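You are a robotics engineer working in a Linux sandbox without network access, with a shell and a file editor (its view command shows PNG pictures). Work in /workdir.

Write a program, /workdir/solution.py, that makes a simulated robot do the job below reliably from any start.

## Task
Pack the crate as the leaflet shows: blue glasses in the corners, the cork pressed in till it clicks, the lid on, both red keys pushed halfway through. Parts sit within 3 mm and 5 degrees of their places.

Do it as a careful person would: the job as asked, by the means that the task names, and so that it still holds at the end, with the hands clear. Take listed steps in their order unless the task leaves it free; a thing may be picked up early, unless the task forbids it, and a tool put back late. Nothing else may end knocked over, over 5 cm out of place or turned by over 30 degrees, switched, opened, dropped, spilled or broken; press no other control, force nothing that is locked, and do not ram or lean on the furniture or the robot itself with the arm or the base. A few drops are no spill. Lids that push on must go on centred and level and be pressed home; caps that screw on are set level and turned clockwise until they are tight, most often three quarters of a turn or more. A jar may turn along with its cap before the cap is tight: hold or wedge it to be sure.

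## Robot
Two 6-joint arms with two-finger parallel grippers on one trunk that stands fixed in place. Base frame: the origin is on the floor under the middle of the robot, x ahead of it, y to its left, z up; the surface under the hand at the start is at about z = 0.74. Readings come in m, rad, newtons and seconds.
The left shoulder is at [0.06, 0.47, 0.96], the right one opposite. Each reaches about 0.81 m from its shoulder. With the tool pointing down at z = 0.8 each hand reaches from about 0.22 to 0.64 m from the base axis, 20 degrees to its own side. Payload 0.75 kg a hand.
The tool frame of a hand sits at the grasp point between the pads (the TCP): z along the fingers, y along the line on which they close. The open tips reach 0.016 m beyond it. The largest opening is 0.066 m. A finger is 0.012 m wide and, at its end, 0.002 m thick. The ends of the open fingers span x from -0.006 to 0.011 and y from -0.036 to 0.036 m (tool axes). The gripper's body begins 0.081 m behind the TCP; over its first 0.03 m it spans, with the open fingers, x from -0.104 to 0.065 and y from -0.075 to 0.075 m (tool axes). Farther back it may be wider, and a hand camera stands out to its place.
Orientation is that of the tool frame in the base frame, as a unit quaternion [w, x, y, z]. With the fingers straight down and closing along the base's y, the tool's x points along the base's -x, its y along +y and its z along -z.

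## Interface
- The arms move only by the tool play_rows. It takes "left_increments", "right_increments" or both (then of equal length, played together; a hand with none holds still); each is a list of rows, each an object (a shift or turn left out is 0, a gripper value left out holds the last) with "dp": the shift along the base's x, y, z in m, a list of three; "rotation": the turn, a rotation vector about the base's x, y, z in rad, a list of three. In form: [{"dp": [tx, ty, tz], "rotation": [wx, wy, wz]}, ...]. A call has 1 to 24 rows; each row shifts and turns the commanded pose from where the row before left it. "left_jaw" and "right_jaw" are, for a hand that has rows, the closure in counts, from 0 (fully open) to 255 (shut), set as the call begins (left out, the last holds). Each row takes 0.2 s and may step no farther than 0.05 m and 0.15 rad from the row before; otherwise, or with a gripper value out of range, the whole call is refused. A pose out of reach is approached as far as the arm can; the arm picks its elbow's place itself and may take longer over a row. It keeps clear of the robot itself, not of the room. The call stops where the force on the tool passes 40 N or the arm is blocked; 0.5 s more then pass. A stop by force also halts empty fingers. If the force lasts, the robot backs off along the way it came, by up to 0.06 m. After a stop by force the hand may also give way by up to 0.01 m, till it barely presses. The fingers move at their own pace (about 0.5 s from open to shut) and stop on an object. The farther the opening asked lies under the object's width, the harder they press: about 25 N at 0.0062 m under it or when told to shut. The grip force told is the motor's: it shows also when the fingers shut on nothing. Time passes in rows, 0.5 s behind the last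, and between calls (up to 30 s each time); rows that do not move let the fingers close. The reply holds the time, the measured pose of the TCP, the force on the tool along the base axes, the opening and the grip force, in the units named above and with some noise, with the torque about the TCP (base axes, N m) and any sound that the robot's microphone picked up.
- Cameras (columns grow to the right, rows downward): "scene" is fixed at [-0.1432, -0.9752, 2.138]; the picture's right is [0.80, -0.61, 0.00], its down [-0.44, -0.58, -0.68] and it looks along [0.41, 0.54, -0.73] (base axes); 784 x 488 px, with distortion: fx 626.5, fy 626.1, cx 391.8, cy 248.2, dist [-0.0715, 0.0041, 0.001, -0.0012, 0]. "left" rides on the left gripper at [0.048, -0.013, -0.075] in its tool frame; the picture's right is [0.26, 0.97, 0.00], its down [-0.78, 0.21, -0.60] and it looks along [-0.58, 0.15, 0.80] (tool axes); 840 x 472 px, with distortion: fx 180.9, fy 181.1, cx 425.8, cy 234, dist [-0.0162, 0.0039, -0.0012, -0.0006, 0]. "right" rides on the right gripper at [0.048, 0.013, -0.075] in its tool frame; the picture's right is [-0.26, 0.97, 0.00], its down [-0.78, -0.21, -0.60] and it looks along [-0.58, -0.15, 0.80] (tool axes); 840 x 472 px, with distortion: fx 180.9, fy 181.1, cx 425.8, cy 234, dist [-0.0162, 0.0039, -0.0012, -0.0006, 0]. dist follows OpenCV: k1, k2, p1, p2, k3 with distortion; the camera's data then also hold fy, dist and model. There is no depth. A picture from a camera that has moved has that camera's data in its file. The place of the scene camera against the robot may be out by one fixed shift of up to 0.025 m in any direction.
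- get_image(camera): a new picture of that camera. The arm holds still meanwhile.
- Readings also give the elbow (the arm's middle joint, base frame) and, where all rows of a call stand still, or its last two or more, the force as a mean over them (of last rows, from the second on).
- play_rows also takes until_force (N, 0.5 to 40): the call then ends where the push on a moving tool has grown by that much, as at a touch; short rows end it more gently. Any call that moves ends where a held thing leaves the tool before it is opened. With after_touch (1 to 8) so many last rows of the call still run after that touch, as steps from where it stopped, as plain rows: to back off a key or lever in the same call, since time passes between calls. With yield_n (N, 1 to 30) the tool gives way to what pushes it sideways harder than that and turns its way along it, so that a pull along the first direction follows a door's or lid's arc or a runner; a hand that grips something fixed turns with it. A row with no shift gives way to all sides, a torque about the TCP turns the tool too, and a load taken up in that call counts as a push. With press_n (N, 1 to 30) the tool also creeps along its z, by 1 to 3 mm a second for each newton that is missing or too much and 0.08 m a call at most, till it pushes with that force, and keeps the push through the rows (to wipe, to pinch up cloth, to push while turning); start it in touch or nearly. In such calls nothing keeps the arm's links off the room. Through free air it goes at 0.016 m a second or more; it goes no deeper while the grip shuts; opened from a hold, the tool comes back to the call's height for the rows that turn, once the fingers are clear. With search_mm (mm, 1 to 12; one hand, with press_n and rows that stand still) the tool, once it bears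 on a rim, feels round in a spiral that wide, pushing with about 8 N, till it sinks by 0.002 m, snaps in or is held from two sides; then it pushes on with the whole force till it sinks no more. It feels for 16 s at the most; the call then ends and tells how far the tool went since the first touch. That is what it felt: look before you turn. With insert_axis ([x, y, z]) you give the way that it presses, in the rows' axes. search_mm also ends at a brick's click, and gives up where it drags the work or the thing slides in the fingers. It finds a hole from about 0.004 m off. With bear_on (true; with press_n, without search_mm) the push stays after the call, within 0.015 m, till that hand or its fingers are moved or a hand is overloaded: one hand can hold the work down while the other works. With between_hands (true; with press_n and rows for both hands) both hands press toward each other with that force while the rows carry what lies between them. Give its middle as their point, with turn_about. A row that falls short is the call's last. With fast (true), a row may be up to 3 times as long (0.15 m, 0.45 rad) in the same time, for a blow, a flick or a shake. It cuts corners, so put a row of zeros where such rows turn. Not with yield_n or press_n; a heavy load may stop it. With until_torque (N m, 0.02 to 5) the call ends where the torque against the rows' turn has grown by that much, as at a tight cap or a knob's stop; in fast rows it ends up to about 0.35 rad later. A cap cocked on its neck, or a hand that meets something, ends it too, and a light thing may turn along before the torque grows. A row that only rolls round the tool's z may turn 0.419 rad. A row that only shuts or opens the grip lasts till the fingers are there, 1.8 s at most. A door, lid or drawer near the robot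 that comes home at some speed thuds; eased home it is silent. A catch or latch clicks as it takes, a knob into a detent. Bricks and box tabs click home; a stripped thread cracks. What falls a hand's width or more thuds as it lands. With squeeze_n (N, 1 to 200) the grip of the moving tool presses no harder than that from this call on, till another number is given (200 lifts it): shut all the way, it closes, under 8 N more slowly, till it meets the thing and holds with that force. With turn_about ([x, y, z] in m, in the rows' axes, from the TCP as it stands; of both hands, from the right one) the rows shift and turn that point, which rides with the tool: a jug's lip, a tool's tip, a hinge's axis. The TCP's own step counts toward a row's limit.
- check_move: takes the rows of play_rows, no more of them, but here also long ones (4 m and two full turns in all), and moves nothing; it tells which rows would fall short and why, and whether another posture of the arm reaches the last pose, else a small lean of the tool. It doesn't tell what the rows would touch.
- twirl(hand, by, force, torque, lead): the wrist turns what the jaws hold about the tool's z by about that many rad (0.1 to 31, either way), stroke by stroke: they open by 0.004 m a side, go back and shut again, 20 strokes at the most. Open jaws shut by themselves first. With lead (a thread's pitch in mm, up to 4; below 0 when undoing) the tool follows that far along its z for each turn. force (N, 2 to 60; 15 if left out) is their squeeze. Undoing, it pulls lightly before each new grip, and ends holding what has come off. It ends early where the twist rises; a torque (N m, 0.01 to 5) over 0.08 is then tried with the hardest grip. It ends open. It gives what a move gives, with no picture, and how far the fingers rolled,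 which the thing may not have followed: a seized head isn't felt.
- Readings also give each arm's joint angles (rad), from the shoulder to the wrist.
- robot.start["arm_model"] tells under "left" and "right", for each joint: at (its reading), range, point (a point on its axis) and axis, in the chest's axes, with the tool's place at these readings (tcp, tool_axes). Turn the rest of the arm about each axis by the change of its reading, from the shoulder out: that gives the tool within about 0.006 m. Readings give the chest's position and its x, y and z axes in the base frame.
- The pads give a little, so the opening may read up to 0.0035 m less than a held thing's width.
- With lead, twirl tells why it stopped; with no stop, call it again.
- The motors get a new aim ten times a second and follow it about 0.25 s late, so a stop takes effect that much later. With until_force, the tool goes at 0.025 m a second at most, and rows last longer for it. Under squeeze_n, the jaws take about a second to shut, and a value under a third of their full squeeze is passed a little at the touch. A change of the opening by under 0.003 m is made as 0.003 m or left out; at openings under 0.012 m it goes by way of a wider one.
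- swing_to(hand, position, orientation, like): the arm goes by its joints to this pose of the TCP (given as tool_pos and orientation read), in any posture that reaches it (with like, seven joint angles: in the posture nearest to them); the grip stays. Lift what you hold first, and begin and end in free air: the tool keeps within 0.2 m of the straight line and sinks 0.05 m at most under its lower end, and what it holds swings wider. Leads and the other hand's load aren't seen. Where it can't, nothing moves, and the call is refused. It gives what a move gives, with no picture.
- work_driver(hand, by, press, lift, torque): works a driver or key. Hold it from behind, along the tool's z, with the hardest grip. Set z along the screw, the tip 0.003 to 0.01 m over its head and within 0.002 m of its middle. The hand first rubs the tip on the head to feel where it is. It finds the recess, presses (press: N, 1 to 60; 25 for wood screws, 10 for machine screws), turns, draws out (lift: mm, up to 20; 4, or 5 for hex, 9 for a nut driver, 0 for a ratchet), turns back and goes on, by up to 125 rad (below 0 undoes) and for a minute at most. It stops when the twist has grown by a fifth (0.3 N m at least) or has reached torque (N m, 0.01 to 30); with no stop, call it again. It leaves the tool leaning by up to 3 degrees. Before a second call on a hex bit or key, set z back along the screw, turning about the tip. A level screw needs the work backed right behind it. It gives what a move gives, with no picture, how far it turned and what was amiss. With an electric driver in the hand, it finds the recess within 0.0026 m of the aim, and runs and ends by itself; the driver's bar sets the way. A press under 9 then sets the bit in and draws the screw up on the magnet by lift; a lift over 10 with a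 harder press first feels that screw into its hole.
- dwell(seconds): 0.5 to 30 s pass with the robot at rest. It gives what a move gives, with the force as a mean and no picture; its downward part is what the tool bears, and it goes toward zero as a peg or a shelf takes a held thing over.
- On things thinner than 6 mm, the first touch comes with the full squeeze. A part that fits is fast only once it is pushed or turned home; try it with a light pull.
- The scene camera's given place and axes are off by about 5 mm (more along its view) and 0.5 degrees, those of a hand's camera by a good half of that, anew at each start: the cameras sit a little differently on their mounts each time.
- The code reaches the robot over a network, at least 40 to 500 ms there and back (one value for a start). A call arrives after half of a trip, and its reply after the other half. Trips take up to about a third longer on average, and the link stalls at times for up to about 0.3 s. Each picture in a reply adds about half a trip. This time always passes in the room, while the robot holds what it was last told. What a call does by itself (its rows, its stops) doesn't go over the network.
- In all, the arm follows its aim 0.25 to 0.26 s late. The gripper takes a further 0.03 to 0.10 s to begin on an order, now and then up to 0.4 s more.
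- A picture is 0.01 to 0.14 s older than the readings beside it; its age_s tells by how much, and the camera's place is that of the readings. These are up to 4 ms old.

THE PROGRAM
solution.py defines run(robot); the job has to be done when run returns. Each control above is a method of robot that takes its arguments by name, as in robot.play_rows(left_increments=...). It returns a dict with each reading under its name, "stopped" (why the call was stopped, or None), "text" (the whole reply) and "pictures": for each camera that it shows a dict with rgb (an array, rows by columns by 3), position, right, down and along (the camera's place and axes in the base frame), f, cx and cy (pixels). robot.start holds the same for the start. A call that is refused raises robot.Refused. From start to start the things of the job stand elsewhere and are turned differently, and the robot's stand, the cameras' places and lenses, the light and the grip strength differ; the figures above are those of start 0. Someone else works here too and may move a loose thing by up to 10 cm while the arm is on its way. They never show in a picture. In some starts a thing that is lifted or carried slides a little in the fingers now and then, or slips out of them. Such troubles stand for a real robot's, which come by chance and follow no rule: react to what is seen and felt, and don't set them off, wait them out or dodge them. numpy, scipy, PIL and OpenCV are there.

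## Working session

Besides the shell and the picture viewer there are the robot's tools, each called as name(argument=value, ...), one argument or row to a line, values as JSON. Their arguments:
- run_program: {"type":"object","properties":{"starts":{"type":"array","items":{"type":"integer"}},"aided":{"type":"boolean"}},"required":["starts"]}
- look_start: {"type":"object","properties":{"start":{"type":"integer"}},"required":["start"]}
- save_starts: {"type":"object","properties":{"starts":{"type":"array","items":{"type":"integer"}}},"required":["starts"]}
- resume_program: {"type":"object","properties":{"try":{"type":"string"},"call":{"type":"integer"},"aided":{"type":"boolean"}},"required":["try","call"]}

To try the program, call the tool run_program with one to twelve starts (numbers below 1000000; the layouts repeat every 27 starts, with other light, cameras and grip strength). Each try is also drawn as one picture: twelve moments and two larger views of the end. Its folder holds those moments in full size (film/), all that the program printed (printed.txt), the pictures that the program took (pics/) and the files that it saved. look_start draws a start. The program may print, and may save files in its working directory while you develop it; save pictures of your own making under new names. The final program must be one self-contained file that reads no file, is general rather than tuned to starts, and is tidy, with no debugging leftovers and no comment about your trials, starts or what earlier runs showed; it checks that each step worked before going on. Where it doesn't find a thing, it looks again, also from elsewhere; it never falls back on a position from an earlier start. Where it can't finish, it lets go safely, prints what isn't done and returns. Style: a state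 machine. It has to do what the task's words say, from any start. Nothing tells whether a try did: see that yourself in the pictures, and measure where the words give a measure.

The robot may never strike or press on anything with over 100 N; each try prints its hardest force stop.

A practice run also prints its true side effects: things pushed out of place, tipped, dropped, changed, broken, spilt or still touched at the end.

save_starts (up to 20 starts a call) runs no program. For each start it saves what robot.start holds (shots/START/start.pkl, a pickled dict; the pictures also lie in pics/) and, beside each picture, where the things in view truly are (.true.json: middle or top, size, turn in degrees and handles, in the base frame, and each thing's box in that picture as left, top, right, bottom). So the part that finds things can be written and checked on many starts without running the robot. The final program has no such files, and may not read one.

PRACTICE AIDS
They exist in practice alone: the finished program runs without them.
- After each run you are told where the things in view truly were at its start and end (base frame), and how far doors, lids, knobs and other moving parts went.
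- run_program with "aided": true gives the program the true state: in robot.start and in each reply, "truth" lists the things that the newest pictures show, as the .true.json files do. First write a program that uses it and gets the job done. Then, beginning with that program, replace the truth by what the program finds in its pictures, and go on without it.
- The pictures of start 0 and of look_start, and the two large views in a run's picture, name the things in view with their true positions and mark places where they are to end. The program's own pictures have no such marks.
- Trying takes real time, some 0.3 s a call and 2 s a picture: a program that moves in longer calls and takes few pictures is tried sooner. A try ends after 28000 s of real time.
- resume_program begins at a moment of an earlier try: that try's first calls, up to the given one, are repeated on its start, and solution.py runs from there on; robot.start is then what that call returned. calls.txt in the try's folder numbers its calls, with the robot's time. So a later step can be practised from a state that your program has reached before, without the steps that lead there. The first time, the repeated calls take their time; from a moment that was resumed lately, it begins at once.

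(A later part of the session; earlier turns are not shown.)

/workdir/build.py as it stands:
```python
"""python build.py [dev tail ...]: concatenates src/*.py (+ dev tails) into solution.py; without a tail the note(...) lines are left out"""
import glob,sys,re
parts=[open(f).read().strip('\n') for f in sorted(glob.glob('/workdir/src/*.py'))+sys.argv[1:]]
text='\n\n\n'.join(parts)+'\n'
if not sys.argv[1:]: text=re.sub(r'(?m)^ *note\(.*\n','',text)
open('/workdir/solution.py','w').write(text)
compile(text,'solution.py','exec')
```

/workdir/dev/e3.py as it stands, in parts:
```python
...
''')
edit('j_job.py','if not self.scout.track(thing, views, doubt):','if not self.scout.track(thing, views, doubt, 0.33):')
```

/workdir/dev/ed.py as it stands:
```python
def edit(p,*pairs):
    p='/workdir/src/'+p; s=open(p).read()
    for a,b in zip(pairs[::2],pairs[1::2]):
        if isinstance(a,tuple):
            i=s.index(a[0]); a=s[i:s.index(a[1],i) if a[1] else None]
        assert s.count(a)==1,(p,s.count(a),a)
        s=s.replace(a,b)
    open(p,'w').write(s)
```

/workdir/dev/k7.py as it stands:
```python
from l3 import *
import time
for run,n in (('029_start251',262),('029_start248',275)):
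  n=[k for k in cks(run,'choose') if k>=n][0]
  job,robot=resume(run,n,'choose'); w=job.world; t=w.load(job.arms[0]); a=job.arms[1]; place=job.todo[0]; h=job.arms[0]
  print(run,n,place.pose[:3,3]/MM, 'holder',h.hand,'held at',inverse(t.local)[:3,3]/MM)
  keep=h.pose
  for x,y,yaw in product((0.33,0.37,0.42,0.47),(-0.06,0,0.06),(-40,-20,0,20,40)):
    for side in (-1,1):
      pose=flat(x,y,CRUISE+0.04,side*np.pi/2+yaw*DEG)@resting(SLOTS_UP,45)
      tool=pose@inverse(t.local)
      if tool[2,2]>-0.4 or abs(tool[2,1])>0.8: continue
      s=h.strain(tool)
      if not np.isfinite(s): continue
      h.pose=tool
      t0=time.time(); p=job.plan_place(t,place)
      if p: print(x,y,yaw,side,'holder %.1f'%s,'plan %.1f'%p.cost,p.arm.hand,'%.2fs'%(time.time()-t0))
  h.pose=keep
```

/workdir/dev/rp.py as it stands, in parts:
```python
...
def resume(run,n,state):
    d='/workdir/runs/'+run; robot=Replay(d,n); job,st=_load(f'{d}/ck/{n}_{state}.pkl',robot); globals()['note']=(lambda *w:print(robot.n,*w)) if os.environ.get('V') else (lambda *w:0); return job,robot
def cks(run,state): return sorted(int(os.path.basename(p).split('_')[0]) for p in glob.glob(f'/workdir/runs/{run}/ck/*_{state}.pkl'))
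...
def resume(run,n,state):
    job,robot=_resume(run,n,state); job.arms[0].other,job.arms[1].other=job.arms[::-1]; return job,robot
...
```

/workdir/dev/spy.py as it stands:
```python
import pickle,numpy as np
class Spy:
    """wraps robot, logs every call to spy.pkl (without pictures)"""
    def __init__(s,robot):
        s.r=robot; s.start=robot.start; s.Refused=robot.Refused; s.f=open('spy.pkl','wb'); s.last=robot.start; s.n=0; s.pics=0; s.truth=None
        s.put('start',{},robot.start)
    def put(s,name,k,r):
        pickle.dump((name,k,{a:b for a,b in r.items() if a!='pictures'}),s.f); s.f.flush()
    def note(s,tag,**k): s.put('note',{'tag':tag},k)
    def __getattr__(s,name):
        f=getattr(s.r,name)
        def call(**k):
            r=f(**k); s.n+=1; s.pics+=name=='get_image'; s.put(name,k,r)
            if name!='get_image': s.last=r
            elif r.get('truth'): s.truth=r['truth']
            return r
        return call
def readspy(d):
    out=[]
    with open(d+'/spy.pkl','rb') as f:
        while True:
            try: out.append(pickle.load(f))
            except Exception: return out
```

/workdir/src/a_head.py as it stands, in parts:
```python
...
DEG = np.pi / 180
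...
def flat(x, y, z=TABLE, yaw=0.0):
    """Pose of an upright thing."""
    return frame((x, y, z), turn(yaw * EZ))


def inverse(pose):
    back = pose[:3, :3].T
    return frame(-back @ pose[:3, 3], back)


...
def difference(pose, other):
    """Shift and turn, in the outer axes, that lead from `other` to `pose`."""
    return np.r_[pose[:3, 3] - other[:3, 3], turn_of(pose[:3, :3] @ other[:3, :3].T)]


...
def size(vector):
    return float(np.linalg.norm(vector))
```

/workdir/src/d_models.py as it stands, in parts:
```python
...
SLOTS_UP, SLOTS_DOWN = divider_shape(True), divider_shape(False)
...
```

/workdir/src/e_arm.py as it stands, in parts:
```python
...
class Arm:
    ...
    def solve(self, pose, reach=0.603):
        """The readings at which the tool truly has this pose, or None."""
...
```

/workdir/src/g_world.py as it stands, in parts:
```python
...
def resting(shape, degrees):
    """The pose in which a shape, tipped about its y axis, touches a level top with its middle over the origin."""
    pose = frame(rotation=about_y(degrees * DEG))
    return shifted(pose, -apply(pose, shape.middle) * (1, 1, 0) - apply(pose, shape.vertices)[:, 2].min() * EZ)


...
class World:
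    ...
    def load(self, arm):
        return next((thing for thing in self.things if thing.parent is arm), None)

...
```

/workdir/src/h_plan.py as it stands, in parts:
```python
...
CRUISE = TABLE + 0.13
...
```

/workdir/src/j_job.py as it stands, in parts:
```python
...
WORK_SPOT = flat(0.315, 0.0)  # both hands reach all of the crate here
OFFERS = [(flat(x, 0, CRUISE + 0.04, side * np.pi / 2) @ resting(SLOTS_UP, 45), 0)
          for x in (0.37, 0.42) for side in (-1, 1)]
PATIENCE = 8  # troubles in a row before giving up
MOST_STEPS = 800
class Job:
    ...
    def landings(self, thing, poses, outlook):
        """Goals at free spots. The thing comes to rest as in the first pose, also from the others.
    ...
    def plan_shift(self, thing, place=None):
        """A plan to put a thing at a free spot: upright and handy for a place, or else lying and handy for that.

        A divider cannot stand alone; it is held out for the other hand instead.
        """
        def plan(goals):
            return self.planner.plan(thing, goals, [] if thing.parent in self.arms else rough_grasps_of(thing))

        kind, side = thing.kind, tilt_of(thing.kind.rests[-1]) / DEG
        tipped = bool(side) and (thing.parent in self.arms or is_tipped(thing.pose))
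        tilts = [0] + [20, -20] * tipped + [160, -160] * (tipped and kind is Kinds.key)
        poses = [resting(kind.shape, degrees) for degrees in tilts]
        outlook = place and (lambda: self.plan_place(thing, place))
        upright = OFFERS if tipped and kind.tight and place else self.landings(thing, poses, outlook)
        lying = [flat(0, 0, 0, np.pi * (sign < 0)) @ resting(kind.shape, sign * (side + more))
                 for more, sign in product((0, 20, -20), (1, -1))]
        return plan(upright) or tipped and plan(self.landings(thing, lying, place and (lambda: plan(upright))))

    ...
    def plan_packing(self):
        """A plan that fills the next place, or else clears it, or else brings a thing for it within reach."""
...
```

```bash
cd /workdir; cat src/e_arm.py
```

```text
# ---------------------------------------------------------------- arms

SHOULDER = np.array([0.06, 0.47, 0.96])
UPPER_ARM, ELBOW_OFFSET, FOREARM, WRIST = 0.30594, 0.1974, 0.3, 0.1997
JOINT_LOW = np.array([-3.0, -1.7, 0.3, -2.6, 0.15, -3.0])
JOINT_HIGH = np.array([3.0, 1.205, 3.0, 2.6, 2.1, 3.0])
TURNABOUT = np.array([1, 1, 3, 2, 2, 2]) * MM
STIFFNESS = np.array([240, 240, 200, 140, 140, 100])
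FULL_OPENING = 0.066
FLICK = np.array([0, 0, 0, 0, 0, 0.017])  # more than the dead band of the robot's own solver, which then solves anew


def about_z(angle):
    c, s = np.cos(angle), np.sin(angle)
    return np.array([[c, -s, 0], [s, c, 0], [0, 0, 1]])


def about_y(angle):
    c, s = np.cos(angle), np.sin(angle)
    return np.array([[c, 0, s], [0, 1, 0], [-s, 0, c]])


def pointing(heading, lean=0.0, roll=0.0):
    """Tool axes: fingers down, leaning towards the heading, then rolled about themselves."""
    return about_z(heading) @ about_y(np.pi - lean) @ about_z(roll)


class Arm:
    """One arm. It takes and gives true poses; the motors' readings and soft joints stay inside."""

    def __init__(self, robot, hand):
        self.robot, self.hand = robot, hand
        self.side = 1 if hand == "left" else -1
        self.shoulder = SHOULDER * (1, self.side, 1)
        self.signs = np.array([-1, 1, 1, -1, 1, -1]) if hand == "left" else np.ones(6)
        self.errors = np.zeros(9)
        axes = np.array([[0.256 * self.side, 0.96666, 0], [-0.7759, 0.20527 * self.side, -0.5965],
                         [-0.5765, 0.1531 * self.side, 0.8026]])
        self.mount = frame((0.048, -0.013 * self.side, -0.075), turn(turn_of(axes.T)))
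        self.learnt = np.zeros((2, 6))
        self.slack = np.zeros(6)
        self.aim = self.view = self.other = None
        self.calls = 0  # since the robot's aim was last known exactly; it drifts a little with each
        self.heard, self.gentle = "", False
        self._read(robot.start)

    # -- kinematics

    def _forward(self, joints):
        waist = about_z(joints[0])
        forearm = waist @ about_y(joints[1] + joints[2])
        axes = forearm @ about_z(joints[3]) @ about_y(joints[4]) @ about_z(joints[5])
        upper = waist @ about_y(joints[1] + ELBOW_OFFSET)[:, 2]
        return frame(self.shoulder + UPPER_ARM * upper + FOREARM * forearm[:, 2] + WRIST * axes[:, 2], axes)

    def _jacobian(self, joints, point=(0, 0, 0)):
        here = self._forward(joints) @ frame(point)
        return np.array([difference(self._forward(joints + step) @ frame(point), here)
                         for step in np.eye(6) * 1e-5]).T / 1e-5

    def pose_at(self, joints, errors=None):
        """The tool's true pose at these readings; `errors` are joint offsets and the stand's shift."""
        errors = self.errors if errors is None else errors
        return shifted(self._forward(joints + errors[:6]), errors[6:])

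    @property
    def pose(self):
        return self.pose_at(self.joints)

    def stretch(self, pose):
        """Distance from the shoulder to the wrist."""
        return size(pose[:3, 3] - WRIST * pose[:3, 2] - self.shoulder - self.errors[6:])

    def solve(self, pose, reach=0.603):
        """The readings at which the tool truly has this pose, or None."""
        wrist = pose[:3, 3] - WRIST * pose[:3, 2] - self.shoulder - self.errors[6:]
        span = size(wrist)
        if not 0.12 < span < reach:
            return None
        waist, slope = np.arctan2(wrist[1], wrist[0]), np.arccos(wrist[2] / span)
        upper = slope - np.arccos((UPPER_ARM**2 + span**2 - FOREARM**2) / (2 * UPPER_ARM * span)) - ELBOW_OFFSET
        fore = slope + np.arccos((FOREARM**2 + span**2 - UPPER_ARM**2) / (2 * FOREARM * span))
        rest = (about_z(waist) @ about_y(fore)).T @ pose[:3, :3]
        angles = np.arctan2(rest[1, 2], rest[0, 2]), tilt_of(rest), np.arctan2(rest[2, 1], -rest[2, 0])
        joints = np.array([waist, upper, fore - upper, *angles]) - self.errors[:6]
        return joints if (joints > JOINT_LOW).all() and (joints < JOINT_HIGH).all() else None

    def strain(self, pose):
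        """How awkward a pose is: 0 for an easy one, infinite for one out of reach."""
        joints, stretch = self.solve(pose, 0.6), self.stretch(pose)
        if joints is None or stretch < 0.27 or joints[4] < 0.25 or abs(joints[3]) > 2.4 or abs(joints[5]) > 2.8:
            return np.inf
        excess = [(stretch - 0.56) / 0.025, (0.38 - stretch) / 0.05, (0.9 - joints[4]) / 0.4, abs(joints[5]) - 1.6]
        return (np.clip(excess, 0, None) ** 2).sum()

    def heading(self, point):
        return np.arctan2(point[1] - self.shoulder[1], point[0] - self.shoulder[0])

    # -- soft joints

    def _read(self, reply):
        joints = np.delete(reply[self.hand + "_joint angles"], 2) * self.signs
        miss = reply[self.hand + "_tool_pos"] - self._forward(joints)[:3, 3]
        self.joints = joints + np.linalg.pinv(self._jacobian(joints)[:3], 0.05) @ miss
        self.opening, self.force = reply[self.hand + "_grip_width"], np.array(reply[self.hand + "_force"])
        self.heard += str(reply.get("heard") or "")
        self.reply = reply

    def _call(self, control, **arguments):
        """Uses a control of the robot. Its reply tells of both arms."""
        reply = control(**arguments)
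        self._read(reply)
        self.other._read(reply)

    def _lag(self, joints, slack):
        """How far the aim must lead each joint; `slack` is -1 or 1 for a joint that moves that way."""
        forearm = FOREARM * np.sin(joints[1] + joints[2])
        wrist = UPPER_ARM * np.sin(joints[1] + ELBOW_OFFSET) + forearm
        back = np.array([-2.7, -3.6 - 85 * wrist, -6.6 - 25 * forearm, -2.5, -5, -3]) * MM + self.learnt[0]
        ahead = np.array([2.9, 8 - 25 * wrist, 1, 2.3, 1, 3.2]) * MM + self.learnt[1]
        return (back + ahead) / 2 + slack * (ahead - back) / 2

    def _send(self, aims, **options):
        """Plays the aims as rows, split where one would be too long."""
        rows = []
        for aim in aims:
            step = difference(self._forward(aim), self._forward(self.aim))
            count = int(max(size(step[:3]) / 0.049, size(step[3:]) / 0.147)) + 1
            rows += [{"dp": (step[:3] / count).tolist(), "rotation": (step[3:] / count).tolist()}] * count
            self.aim = aim
        for first in range(0, len(rows), 24):
            self._call(self.robot.play_rows, **{self.hand + "_increments": rows[first:first + 24]}, **options)
            self.calls += 1
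            if self.reply["stopped"]:
                self.slack = np.zeros(6)
                self.aim = self.joints + self._lag(self.joints, self.slack)
                raise Trouble(f"the {self.hand} arm was stopped: {self.reply['stopped']}")

    def follow(self, path, free=True):
        """Goes along a list of readings, leading each joint by its lag."""
        before, aims, travel = self.joints, [], np.zeros(6)
        extra = self.aim - before - self._lag(before, self.slack)
        for joints in path:
            step = joints - before
            travel = np.where(step * travel < 0, 0, travel) + step
            slack = (self.slack + step / TURNABOUT).clip(-1, 1)
            if not aims and abs(slack - self.slack)[1] > 0.7:
                aims += [before + self._lag(before, 0.85 * slack) + extra] * 2
            extra = extra * np.exp(-abs(step) / 0.04)
            self.slack, before = slack, joints
            aims.append(joints + self._lag(joints, slack) + extra)
        self._send(aims + aims[-1:])
        if size(difference(self.pose_at(path[-1]), self.pose)[:3]) > 0.025:
            self.swing(self.joints)
            raise Trouble(f"the {self.hand} arm fell short")
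        if free and abs(travel[1]) > 0.05:
            self.learnt[int(travel[1] > 0), 1] += 0.4 * np.clip(path[-1][1] - self.joints[1], -0.02, 0.02)

    def straight(self, pose, pace, sag=0.0):
        """Readings every `pace` on the straight way to a pose, or None. `sag` lowers it, to bear on what is beneath."""
        here, step = shifted(self.pose, -sag * EZ), difference(pose, self.pose)
        count = int(max(size(step[:3]) / pace, size(step[3:]) / (5 * pace))) + 1
        path = [self.solve(stepped(here, step * (k + 1) / count), 0.6055) for k in range(count)]
        return None if any(joints is None for joints in path) else path

    def line(self, pose, pace=0.015, free=True, sag=0.0):
        path = self.straight(pose, pace, sag)
        if not path:
            raise Trouble(f"the {self.hand} arm cannot go straight there")
        self.follow(path, free)

    def sweep(self, start, goal):
        """Readings on the way between two sets of them, eased at both ends."""
        step = difference(self.pose_at(goal), self.pose_at(start))
        count = int(max(size(step[:3]) / 0.028, size(step[3:]) / 0.1, size(goal - start) / 0.13)) + 2
        share = np.arange(1, count + 1) / count
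        return list(start + np.outer(share - np.sin(2 * np.pi * share) / 14, goal - start))

    def creep(self, pose, point, across=0.9 * MM, lever=0.03):
        """Comes down onto a pose in small steps, unless held up; the wrist takes out the sideways miss at a point."""
        scale, owed, before = np.array([1, 1, 0.1]), 0, self.force[2]
        for _ in range(12):
            here = self.pose @ frame(point)
            miss = difference(pose @ frame(point), here)
            held_up = owed > 8 * MM or self.force[2] > before + 15
            if held_up or miss[2] > -1.2 * MM and size(miss[:2]) + lever * abs(miss[5]) < across:
                break
            slopes = self._jacobian(self.joints + self.errors[:6], point)
            onward = np.r_[miss[:2] * (size(miss[:2]) > 3 * MM), np.clip(miss[2] + 0.8 * MM, -2.5 * MM, 0), 0, 0, 0]
            step = np.linalg.solve(slopes.T @ slopes + 0.02**2 * np.eye(6), slopes.T @ onward)
            wrist, wanted = slopes[[0, 1, 5], 3:] * scale[:, None], (miss - onward)[[0, 1, 5]] * scale
            step[3:] += 0.6 * np.linalg.solve(wrist.T @ wrist + 0.03**2 * np.eye(3), wrist.T @ wanted).clip(-0.02, 0.02)
            aim = self.aim + step
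            self._send([aim - FLICK, aim, aim])
            owed = max(owed + apply(self.pose, point)[2] - here[2, 3] - slopes[2] @ step, 0)
            across += 0.05 * MM

    def press(self, force, point):
        """Bears straight down at a point of the tool for a moment."""
        rest = self.aim
        give = -force * self._jacobian(self.joints + self.errors[:6], point)[2] / STIFFNESS
        self._send([rest + give * share for share in (*np.arange(1, 9) / 8, 1, 1, 1, 0.6, 0.3, 0, 0)])

    def swing(self, joints):
        """Lets the robot swing the arm through free air, which also makes its aim known."""
        aim = joints + self._lag(joints, 0)
        pose, like = self._forward(aim), np.insert(aim * self.signs, 2, 0)
        quaternion = np.roll(Rotation.from_matrix(pose[:3, :3]).as_quat(), 1)
        self._call(self.robot.swing_to, hand=self.hand, position=pose[:3, 3].tolist(),
                   orientation=quaternion.tolist(), like=like.tolist())
        self.aim, self.slack, self.calls = aim, np.zeros(6), 0

    def jaws(self, opening, gently=False):
        options = {self.hand + "_jaw": int(np.clip(round(255 * (1 - opening / FULL_OPENING)), 0, 255))}
        if gently != self.gentle:
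            options["squeeze_n"], self.gentle = 10 if gently else 200, gently
        self._send([self.aim] * (8 if gently else 4), **options)

    def grips(self, width):
        squeezing = self.reply[self.hand + "_finger_force"] > 3
        return squeezing and max(width - 4.5 * MM, 0.6 * MM) < self.opening < width + 3.5 * MM

    # -- camera

    def look(self):
        picture = self.robot.get_image(camera=self.hand)["pictures"][self.hand]
        self.view = self.place_view(View(picture), self.joints, self.opening)
        return self.view

    def place_view(self, view, joints, opening):
        """Gives a view its camera's pose, as far as the arm's errors are known by now."""
        view.arm, view.joints, view.opening = self, joints, opening
        view.pose = self.pose_at(joints) @ self.mount
        view.screens = [(fingers(round(opening / MM)), inverse(self.mount))]
        return view
```

```bash
cd /workdir/dev; sed -i 's/keep=h.pose/keep=h.joints/; s/h.pose=tool/h.joints=h.solve(tool)/; s/h.pose=keep/h.joints=keep/' k7.py; timeout 550 python k7.py 2>&1 | tail -90
```

```text
029_start251 262 [ 0.  27.5  7.5] holder left held at [-13.4 -39.3  21. ]
0.33 0 -40 -1 holder 0.0 plan 10.1 right 0.16s
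0.33 0.06 -40 -1 holder 0.0 plan 9.8 right 0.21s
0.33 0.06 -20 -1 holder 0.0 plan 9.4 right 0.21s
0.37 0 -40 -1 holder 0.0 plan 9.7 right 0.20s
0.37 0.06 -40 -1 holder 0.0 plan 9.4 right 0.19s
0.37 0.06 -20 -1 holder 0.0 plan 9.3 right 0.20s
0.37 0.06 0 -1 holder 0.4 plan 10.3 right 0.17s
0.42 0 -40 -1 holder 0.0 plan 9.4 right 0.17s
0.42 0.06 -40 -1 holder 0.0 plan 9.1 right 0.17s
0.42 0.06 -20 -1 holder 0.0 plan 9.2 right 0.17s
0.47 0 -40 -1 holder 1.1 plan 9.1 right 0.14s
0.47 0 -20 -1 holder 0.0 plan 9.4 right 0.14s
0.47 0.06 -40 -1 holder 0.0 plan 8.8 right 0.16s
029_start248 275 [ 0.  27.5  7.5] holder left held at [-11.2 -38.3  21. ]
0.33 0 -40 -1 holder 0.0 plan 10.0 right 0.12s
0.33 0.06 -40 -1 holder 0.0 plan 9.7 right 0.14s
0.33 0.06 -20 -1 holder 0.0 plan 9.4 right 0.15s
0.37 0 -40 -1 holder 0.0 plan 9.7 right 0.13s
0.37 0.06 -40 -1 holder 0.0 plan 9.4 right 0.14s
0.37 0.06 -20 -1 holder 0.0 plan 9.3 right 0.14s
0.37 0.06 0 -1 holder 0.4 plan 10.0 right 0.13s
0.42 0 -40 -1 holder 0.0 plan 9.3 right 0.14s
0.42 0 -20 -1 holder 0.0 plan 9.5 right 0.14s
0.42 0.06 -40 -1 holder 0.0 plan 9.0 right 0.15s
0.42 0.06 -20 -1 holder 0.0 plan 9.2 right 0.14s
0.47 0 -40 -1 holder 1.2 plan 9.1 right 0.14s
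0.47 0 -20 -1 holder 0.0 plan 9.3 right 0.14s
0.47 0.06 -40 -1 holder 0.0 plan 8.8 right 0.14s
0.47 0.06 -20 -1 holder 0.0 plan 11.0 right 0.12s
```

```bash
cd /workdir/dev; cat > e_40.py <<'E'
from ed import edit
edit('j_job.py',
'''OFFERS = [(flat(x, 0, CRUISE + 0.04, side * np.pi / 2) @ resting(SLOTS_UP, 45), 0)
          for x in (0.37, 0.42) for side in (-1, 1)]
''',
'''OFFERS = [(flat(x, 0, CRUISE + 0.04, side * yaw * DEG) @ resting(SLOTS_UP, 45), cost)
          for x, side, (yaw, cost) in product((0.37, 0.42), (-1, 1), ((90, 0), (130, 3)))]
''',
'''        A divider cannot stand alone; it is held out for the other hand instead.
''',
'''        A divider cannot stand alone; it is held out for the other hand instead, another way if that was of no use.
''',
'''        upright = OFFERS if tipped and kind.tight and place else self.landings(thing, poses, outlook)
''',
'''        offers = [(pose, cost) for pose, cost in OFFERS if size(difference(pose, thing.pose)[3:]) > 20 * DEG]
        upright = offers if tipped and kind.tight and place else self.landings(thing, poses, outlook)
''')
E
python e_40.py; cd ..; python build.py dev/x3.py; cd dev; cat > k8.py <<'E'
from l3 import *
for run,n in (('029_start251',262),('029_start248',275)):
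  n=[k for k in cks(run,'choose') if k>=n][0]
  job,robot=resume(run,n,'choose'); w=job.world; h=job.arms[0]; t=w.load(h)
  p=job.plan_packing(); print(run,p.cost,p.arm.hand,p.goal[:3,3],np.degrees(np.arctan2(p.goal[1,0],p.goal[0,0])),p.place is not None)
  h.joints=h.solve(p.goal@inverse(t.local))
  p=job.plan_packing(); print('  then',p.cost,p.arm.hand,p.goal[:3,3],p.place is not None)
E
python k8.py; cat inject.py | head -70
```

```text
029_start251 3.0 left [0.4 0.  0.9] -130.0 False
  then 9.744757120405062 right [0.3 0.  0.7] True
029_start248 3.0 left [0.4 0.  0.9] -130.0 False
  then 9.661730348805547 right [0.3 0.  0.7] True
# exec'd inside run(): SPEC = {start: (kinds kept in todo or None, [(kind name, nth lift, phase, share)])}
_start=int(re.search(r'start(\d+)',os.getcwd()).group(1))
if _start in SPEC:
    _keep,_drops=SPEC[_start]
    if _keep is not None:
        job.todo=[job.todo[i] for i in _keep]+[p for i,p in enumerate(job.todo) if i not in _keep]
        _rest=len(job.todo)-len(_keep); _choose=Job.choose
        def choose(self):
            return self.finish if len(self.todo)<=_rest else _choose(self)
        Job.choose=choose
    def _install(job=job,drops=list(_drops)):
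        lifts={}; st={'n':None}; grip0=Job.grip; follow0=Arm.follow
        def grip(self):
            k=self.plan.thing.kind.name; st['n']=0; st['kind']=k; st['counted']=False
            return grip0(self)
        grip.__name__='grip'; Job.grip=grip
        def follow(self,path,free=True):
            load=job.world.load(self)
            if load is not None and st['n'] is not None:
                if not st['counted']: lifts[st['kind']]=lifts.get(st['kind'],0)+1; st['counted']=True
                st['n']+=1
                for d in drops:
                    if d[0] in st['kind'] and d[1]==lifts[st['kind']] and d[2]==st['n']:
                        drops.remove(d); cut=max(1,int(len(path)*d[3]))
                        follow0(self,path[:cut],free)
                        if len(d)>4:
                            rack=job.world.one(Kinds.rack).pose; o=load.origin; foot_=apply(o,load.shape.middle)*(1,1,0)+(0,0,TABLE+d[6]*MM)
                            R=turn(rack[:3,1]*d[5]*DEG); want=frame(foot_+rack[:3,0]*d[4]*MM,R@o[:3,:3])@inverse(load.local)
                            follow0(self,self.straight(shifted(want,.03*EZ),.01)); follow0(self,self.straight(want,.006))
                        note('INJECT drop',st['kind'],self.pose[:3,3]/MM)
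                        self._send([self.aim]*4,**{self.hand+'_jaw':0}); self._send([self.aim]*4,**{self.hand+'_jaw':255})
                        raise Trouble('injected slip')
            follow0(self,path,free)
        Arm.follow=follow
    _install()
```

```bash
cd /workdir; cat > dev/mode.py <<'E'
def setup(job):
    g=globals(); g['job']=job
    g['SPEC']={248:([0,1,2,3],[('slots down',1,2,0.5,-6,-22,30)]),251:([0,1,2,3],[('slots down',2,2,0.5,-6,-22,30)])}
    exec(open('/workdir/dev/inject.py').read(),g)
E
python build.py dev/x3.py; cat dev/x3.py | head -60
```

```text
import sys,time,pickle,traceback,os,re; sys.path.insert(0,'/workdir/dev')
from spy import Spy
np.set_printoptions(precision=1,suppress=True,linewidth=200,formatter={'float':lambda x:'%.1f'%x})
U=np.repeat([MM,DEG],3); _print=print
def _save(job,state,path):
    names={id(v):k for k,v in globals().items() if isinstance(v,(Shape,type))}; names.update({id(v):'Kinds.'+k for k,v in vars(Kinds).items() if isinstance(v,Kind)})
    class P(pickle.Pickler):
        def persistent_id(s,o):
            if o is job.robot: return 'robot'
            if isinstance(o,np.ndarray) and o.size>200000: return 'none'
            if getattr(o,'__name__','')=='note' and callable(o): return 'none'
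            if isinstance(o,(Shape,type,Kind)) and id(o) in names: return names[id(o)]
    with open(path,'wb') as f: P(f).dump((job,state))
def _load(path,robot):
    class Un(pickle.Unpickler):
        def persistent_load(s,k): return robot if k=='robot' else None if k=='none' else eval(k)
    return Un(open(path,'rb')).load()
def run(robot):
    robot=Spy(robot); log=open('log.txt','w'); state=None
    def note(*w):
        _print('%4d %3d %4.0f'%(robot.n,robot.pics,robot.last['time']),*w,file=log,flush=True)
        if w[0]=='trouble:' and not isinstance(w[1],Trouble): _print(traceback.format_exc(),file=log,flush=True)
    if robot.start.get('time',robot.start['pictures'] and 1)>0.5:
        start=re.search(r'start(\d+)',os.getcwd()).group(1)
        path=[l.strip() for l in open('/workdir/dev/resume.txt') if f'start{start}/' in l][-1]
        job,state=_load(path,robot); robot.n=int(os.path.basename(path).split('_')[0]); robot.last={'time':0}
    else:
        job=Job(robot)
        exec(open('/workdir/dev/mode.py').read(),globals()); globals().get('setup',lambda j:0)(job)
    globals()['note']=globals()['print']=note; os.makedirs('ck',exist_ok=True)
    def wrap_state(name):
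        f=getattr(Job,name)
        def g(self):
            _save(self,name,'ck/%d_%s.pkl'%(robot.n,name)); r=f(self)
            if name in('check','put_down') and robot.truth:
                thing=self.plan.thing; T=robot.truth; c=[t for t in T if 'plywood crate' in t['name']]
                t=min((t for t in T if t['name']!='plywood crate'),key=lambda t:size(t['centre']-thing.middle))
                if c and name=='check':
                    C=nearest_alike(Kinds.crate,flat(*c[0]['centre'][:2],yaw=(c[0]['yaw']+90)*DEG),self.crate.pose)
                    note('  TRUE',t['name'],apply(inverse(C),t['centre'])/MM,'yaw',wrap(t['yaw']-c[0]['yaw'],180),'tilt',t['tilt'],'crate',difference(self.crate.pose,C)[[0,1,5]]/(MM,MM,DEG))
                else: note('  TRUE',t['name'],np.array(t['centre'])/MM,t['yaw'],t['tilt'])
            return r
        g.__name__=name; setattr(Job,name,g)
    for name in('choose','carry','enter','check','put_down','recover','search','inspect','tidy','finish'): wrap_state(name)
    follow=Arm.follow
    def f2(self,path,free=True):
        follow(self,path,free)
        short=size(difference(self.pose_at(path[-1]),self.pose)[:3])
        if short>.009: note('  short',self.hand,round(short/MM),free,self.pose[:3,3]/MM)
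    Arm.follow=f2
    job.state=getattr(job,state or 'wake')
    try: job.run()
    except Exception: note(traceback.format_exc())
    import resource; note('END cpu',time.process_time(),'MB',resource.getrusage(0).ru_maxrss//1000)
```

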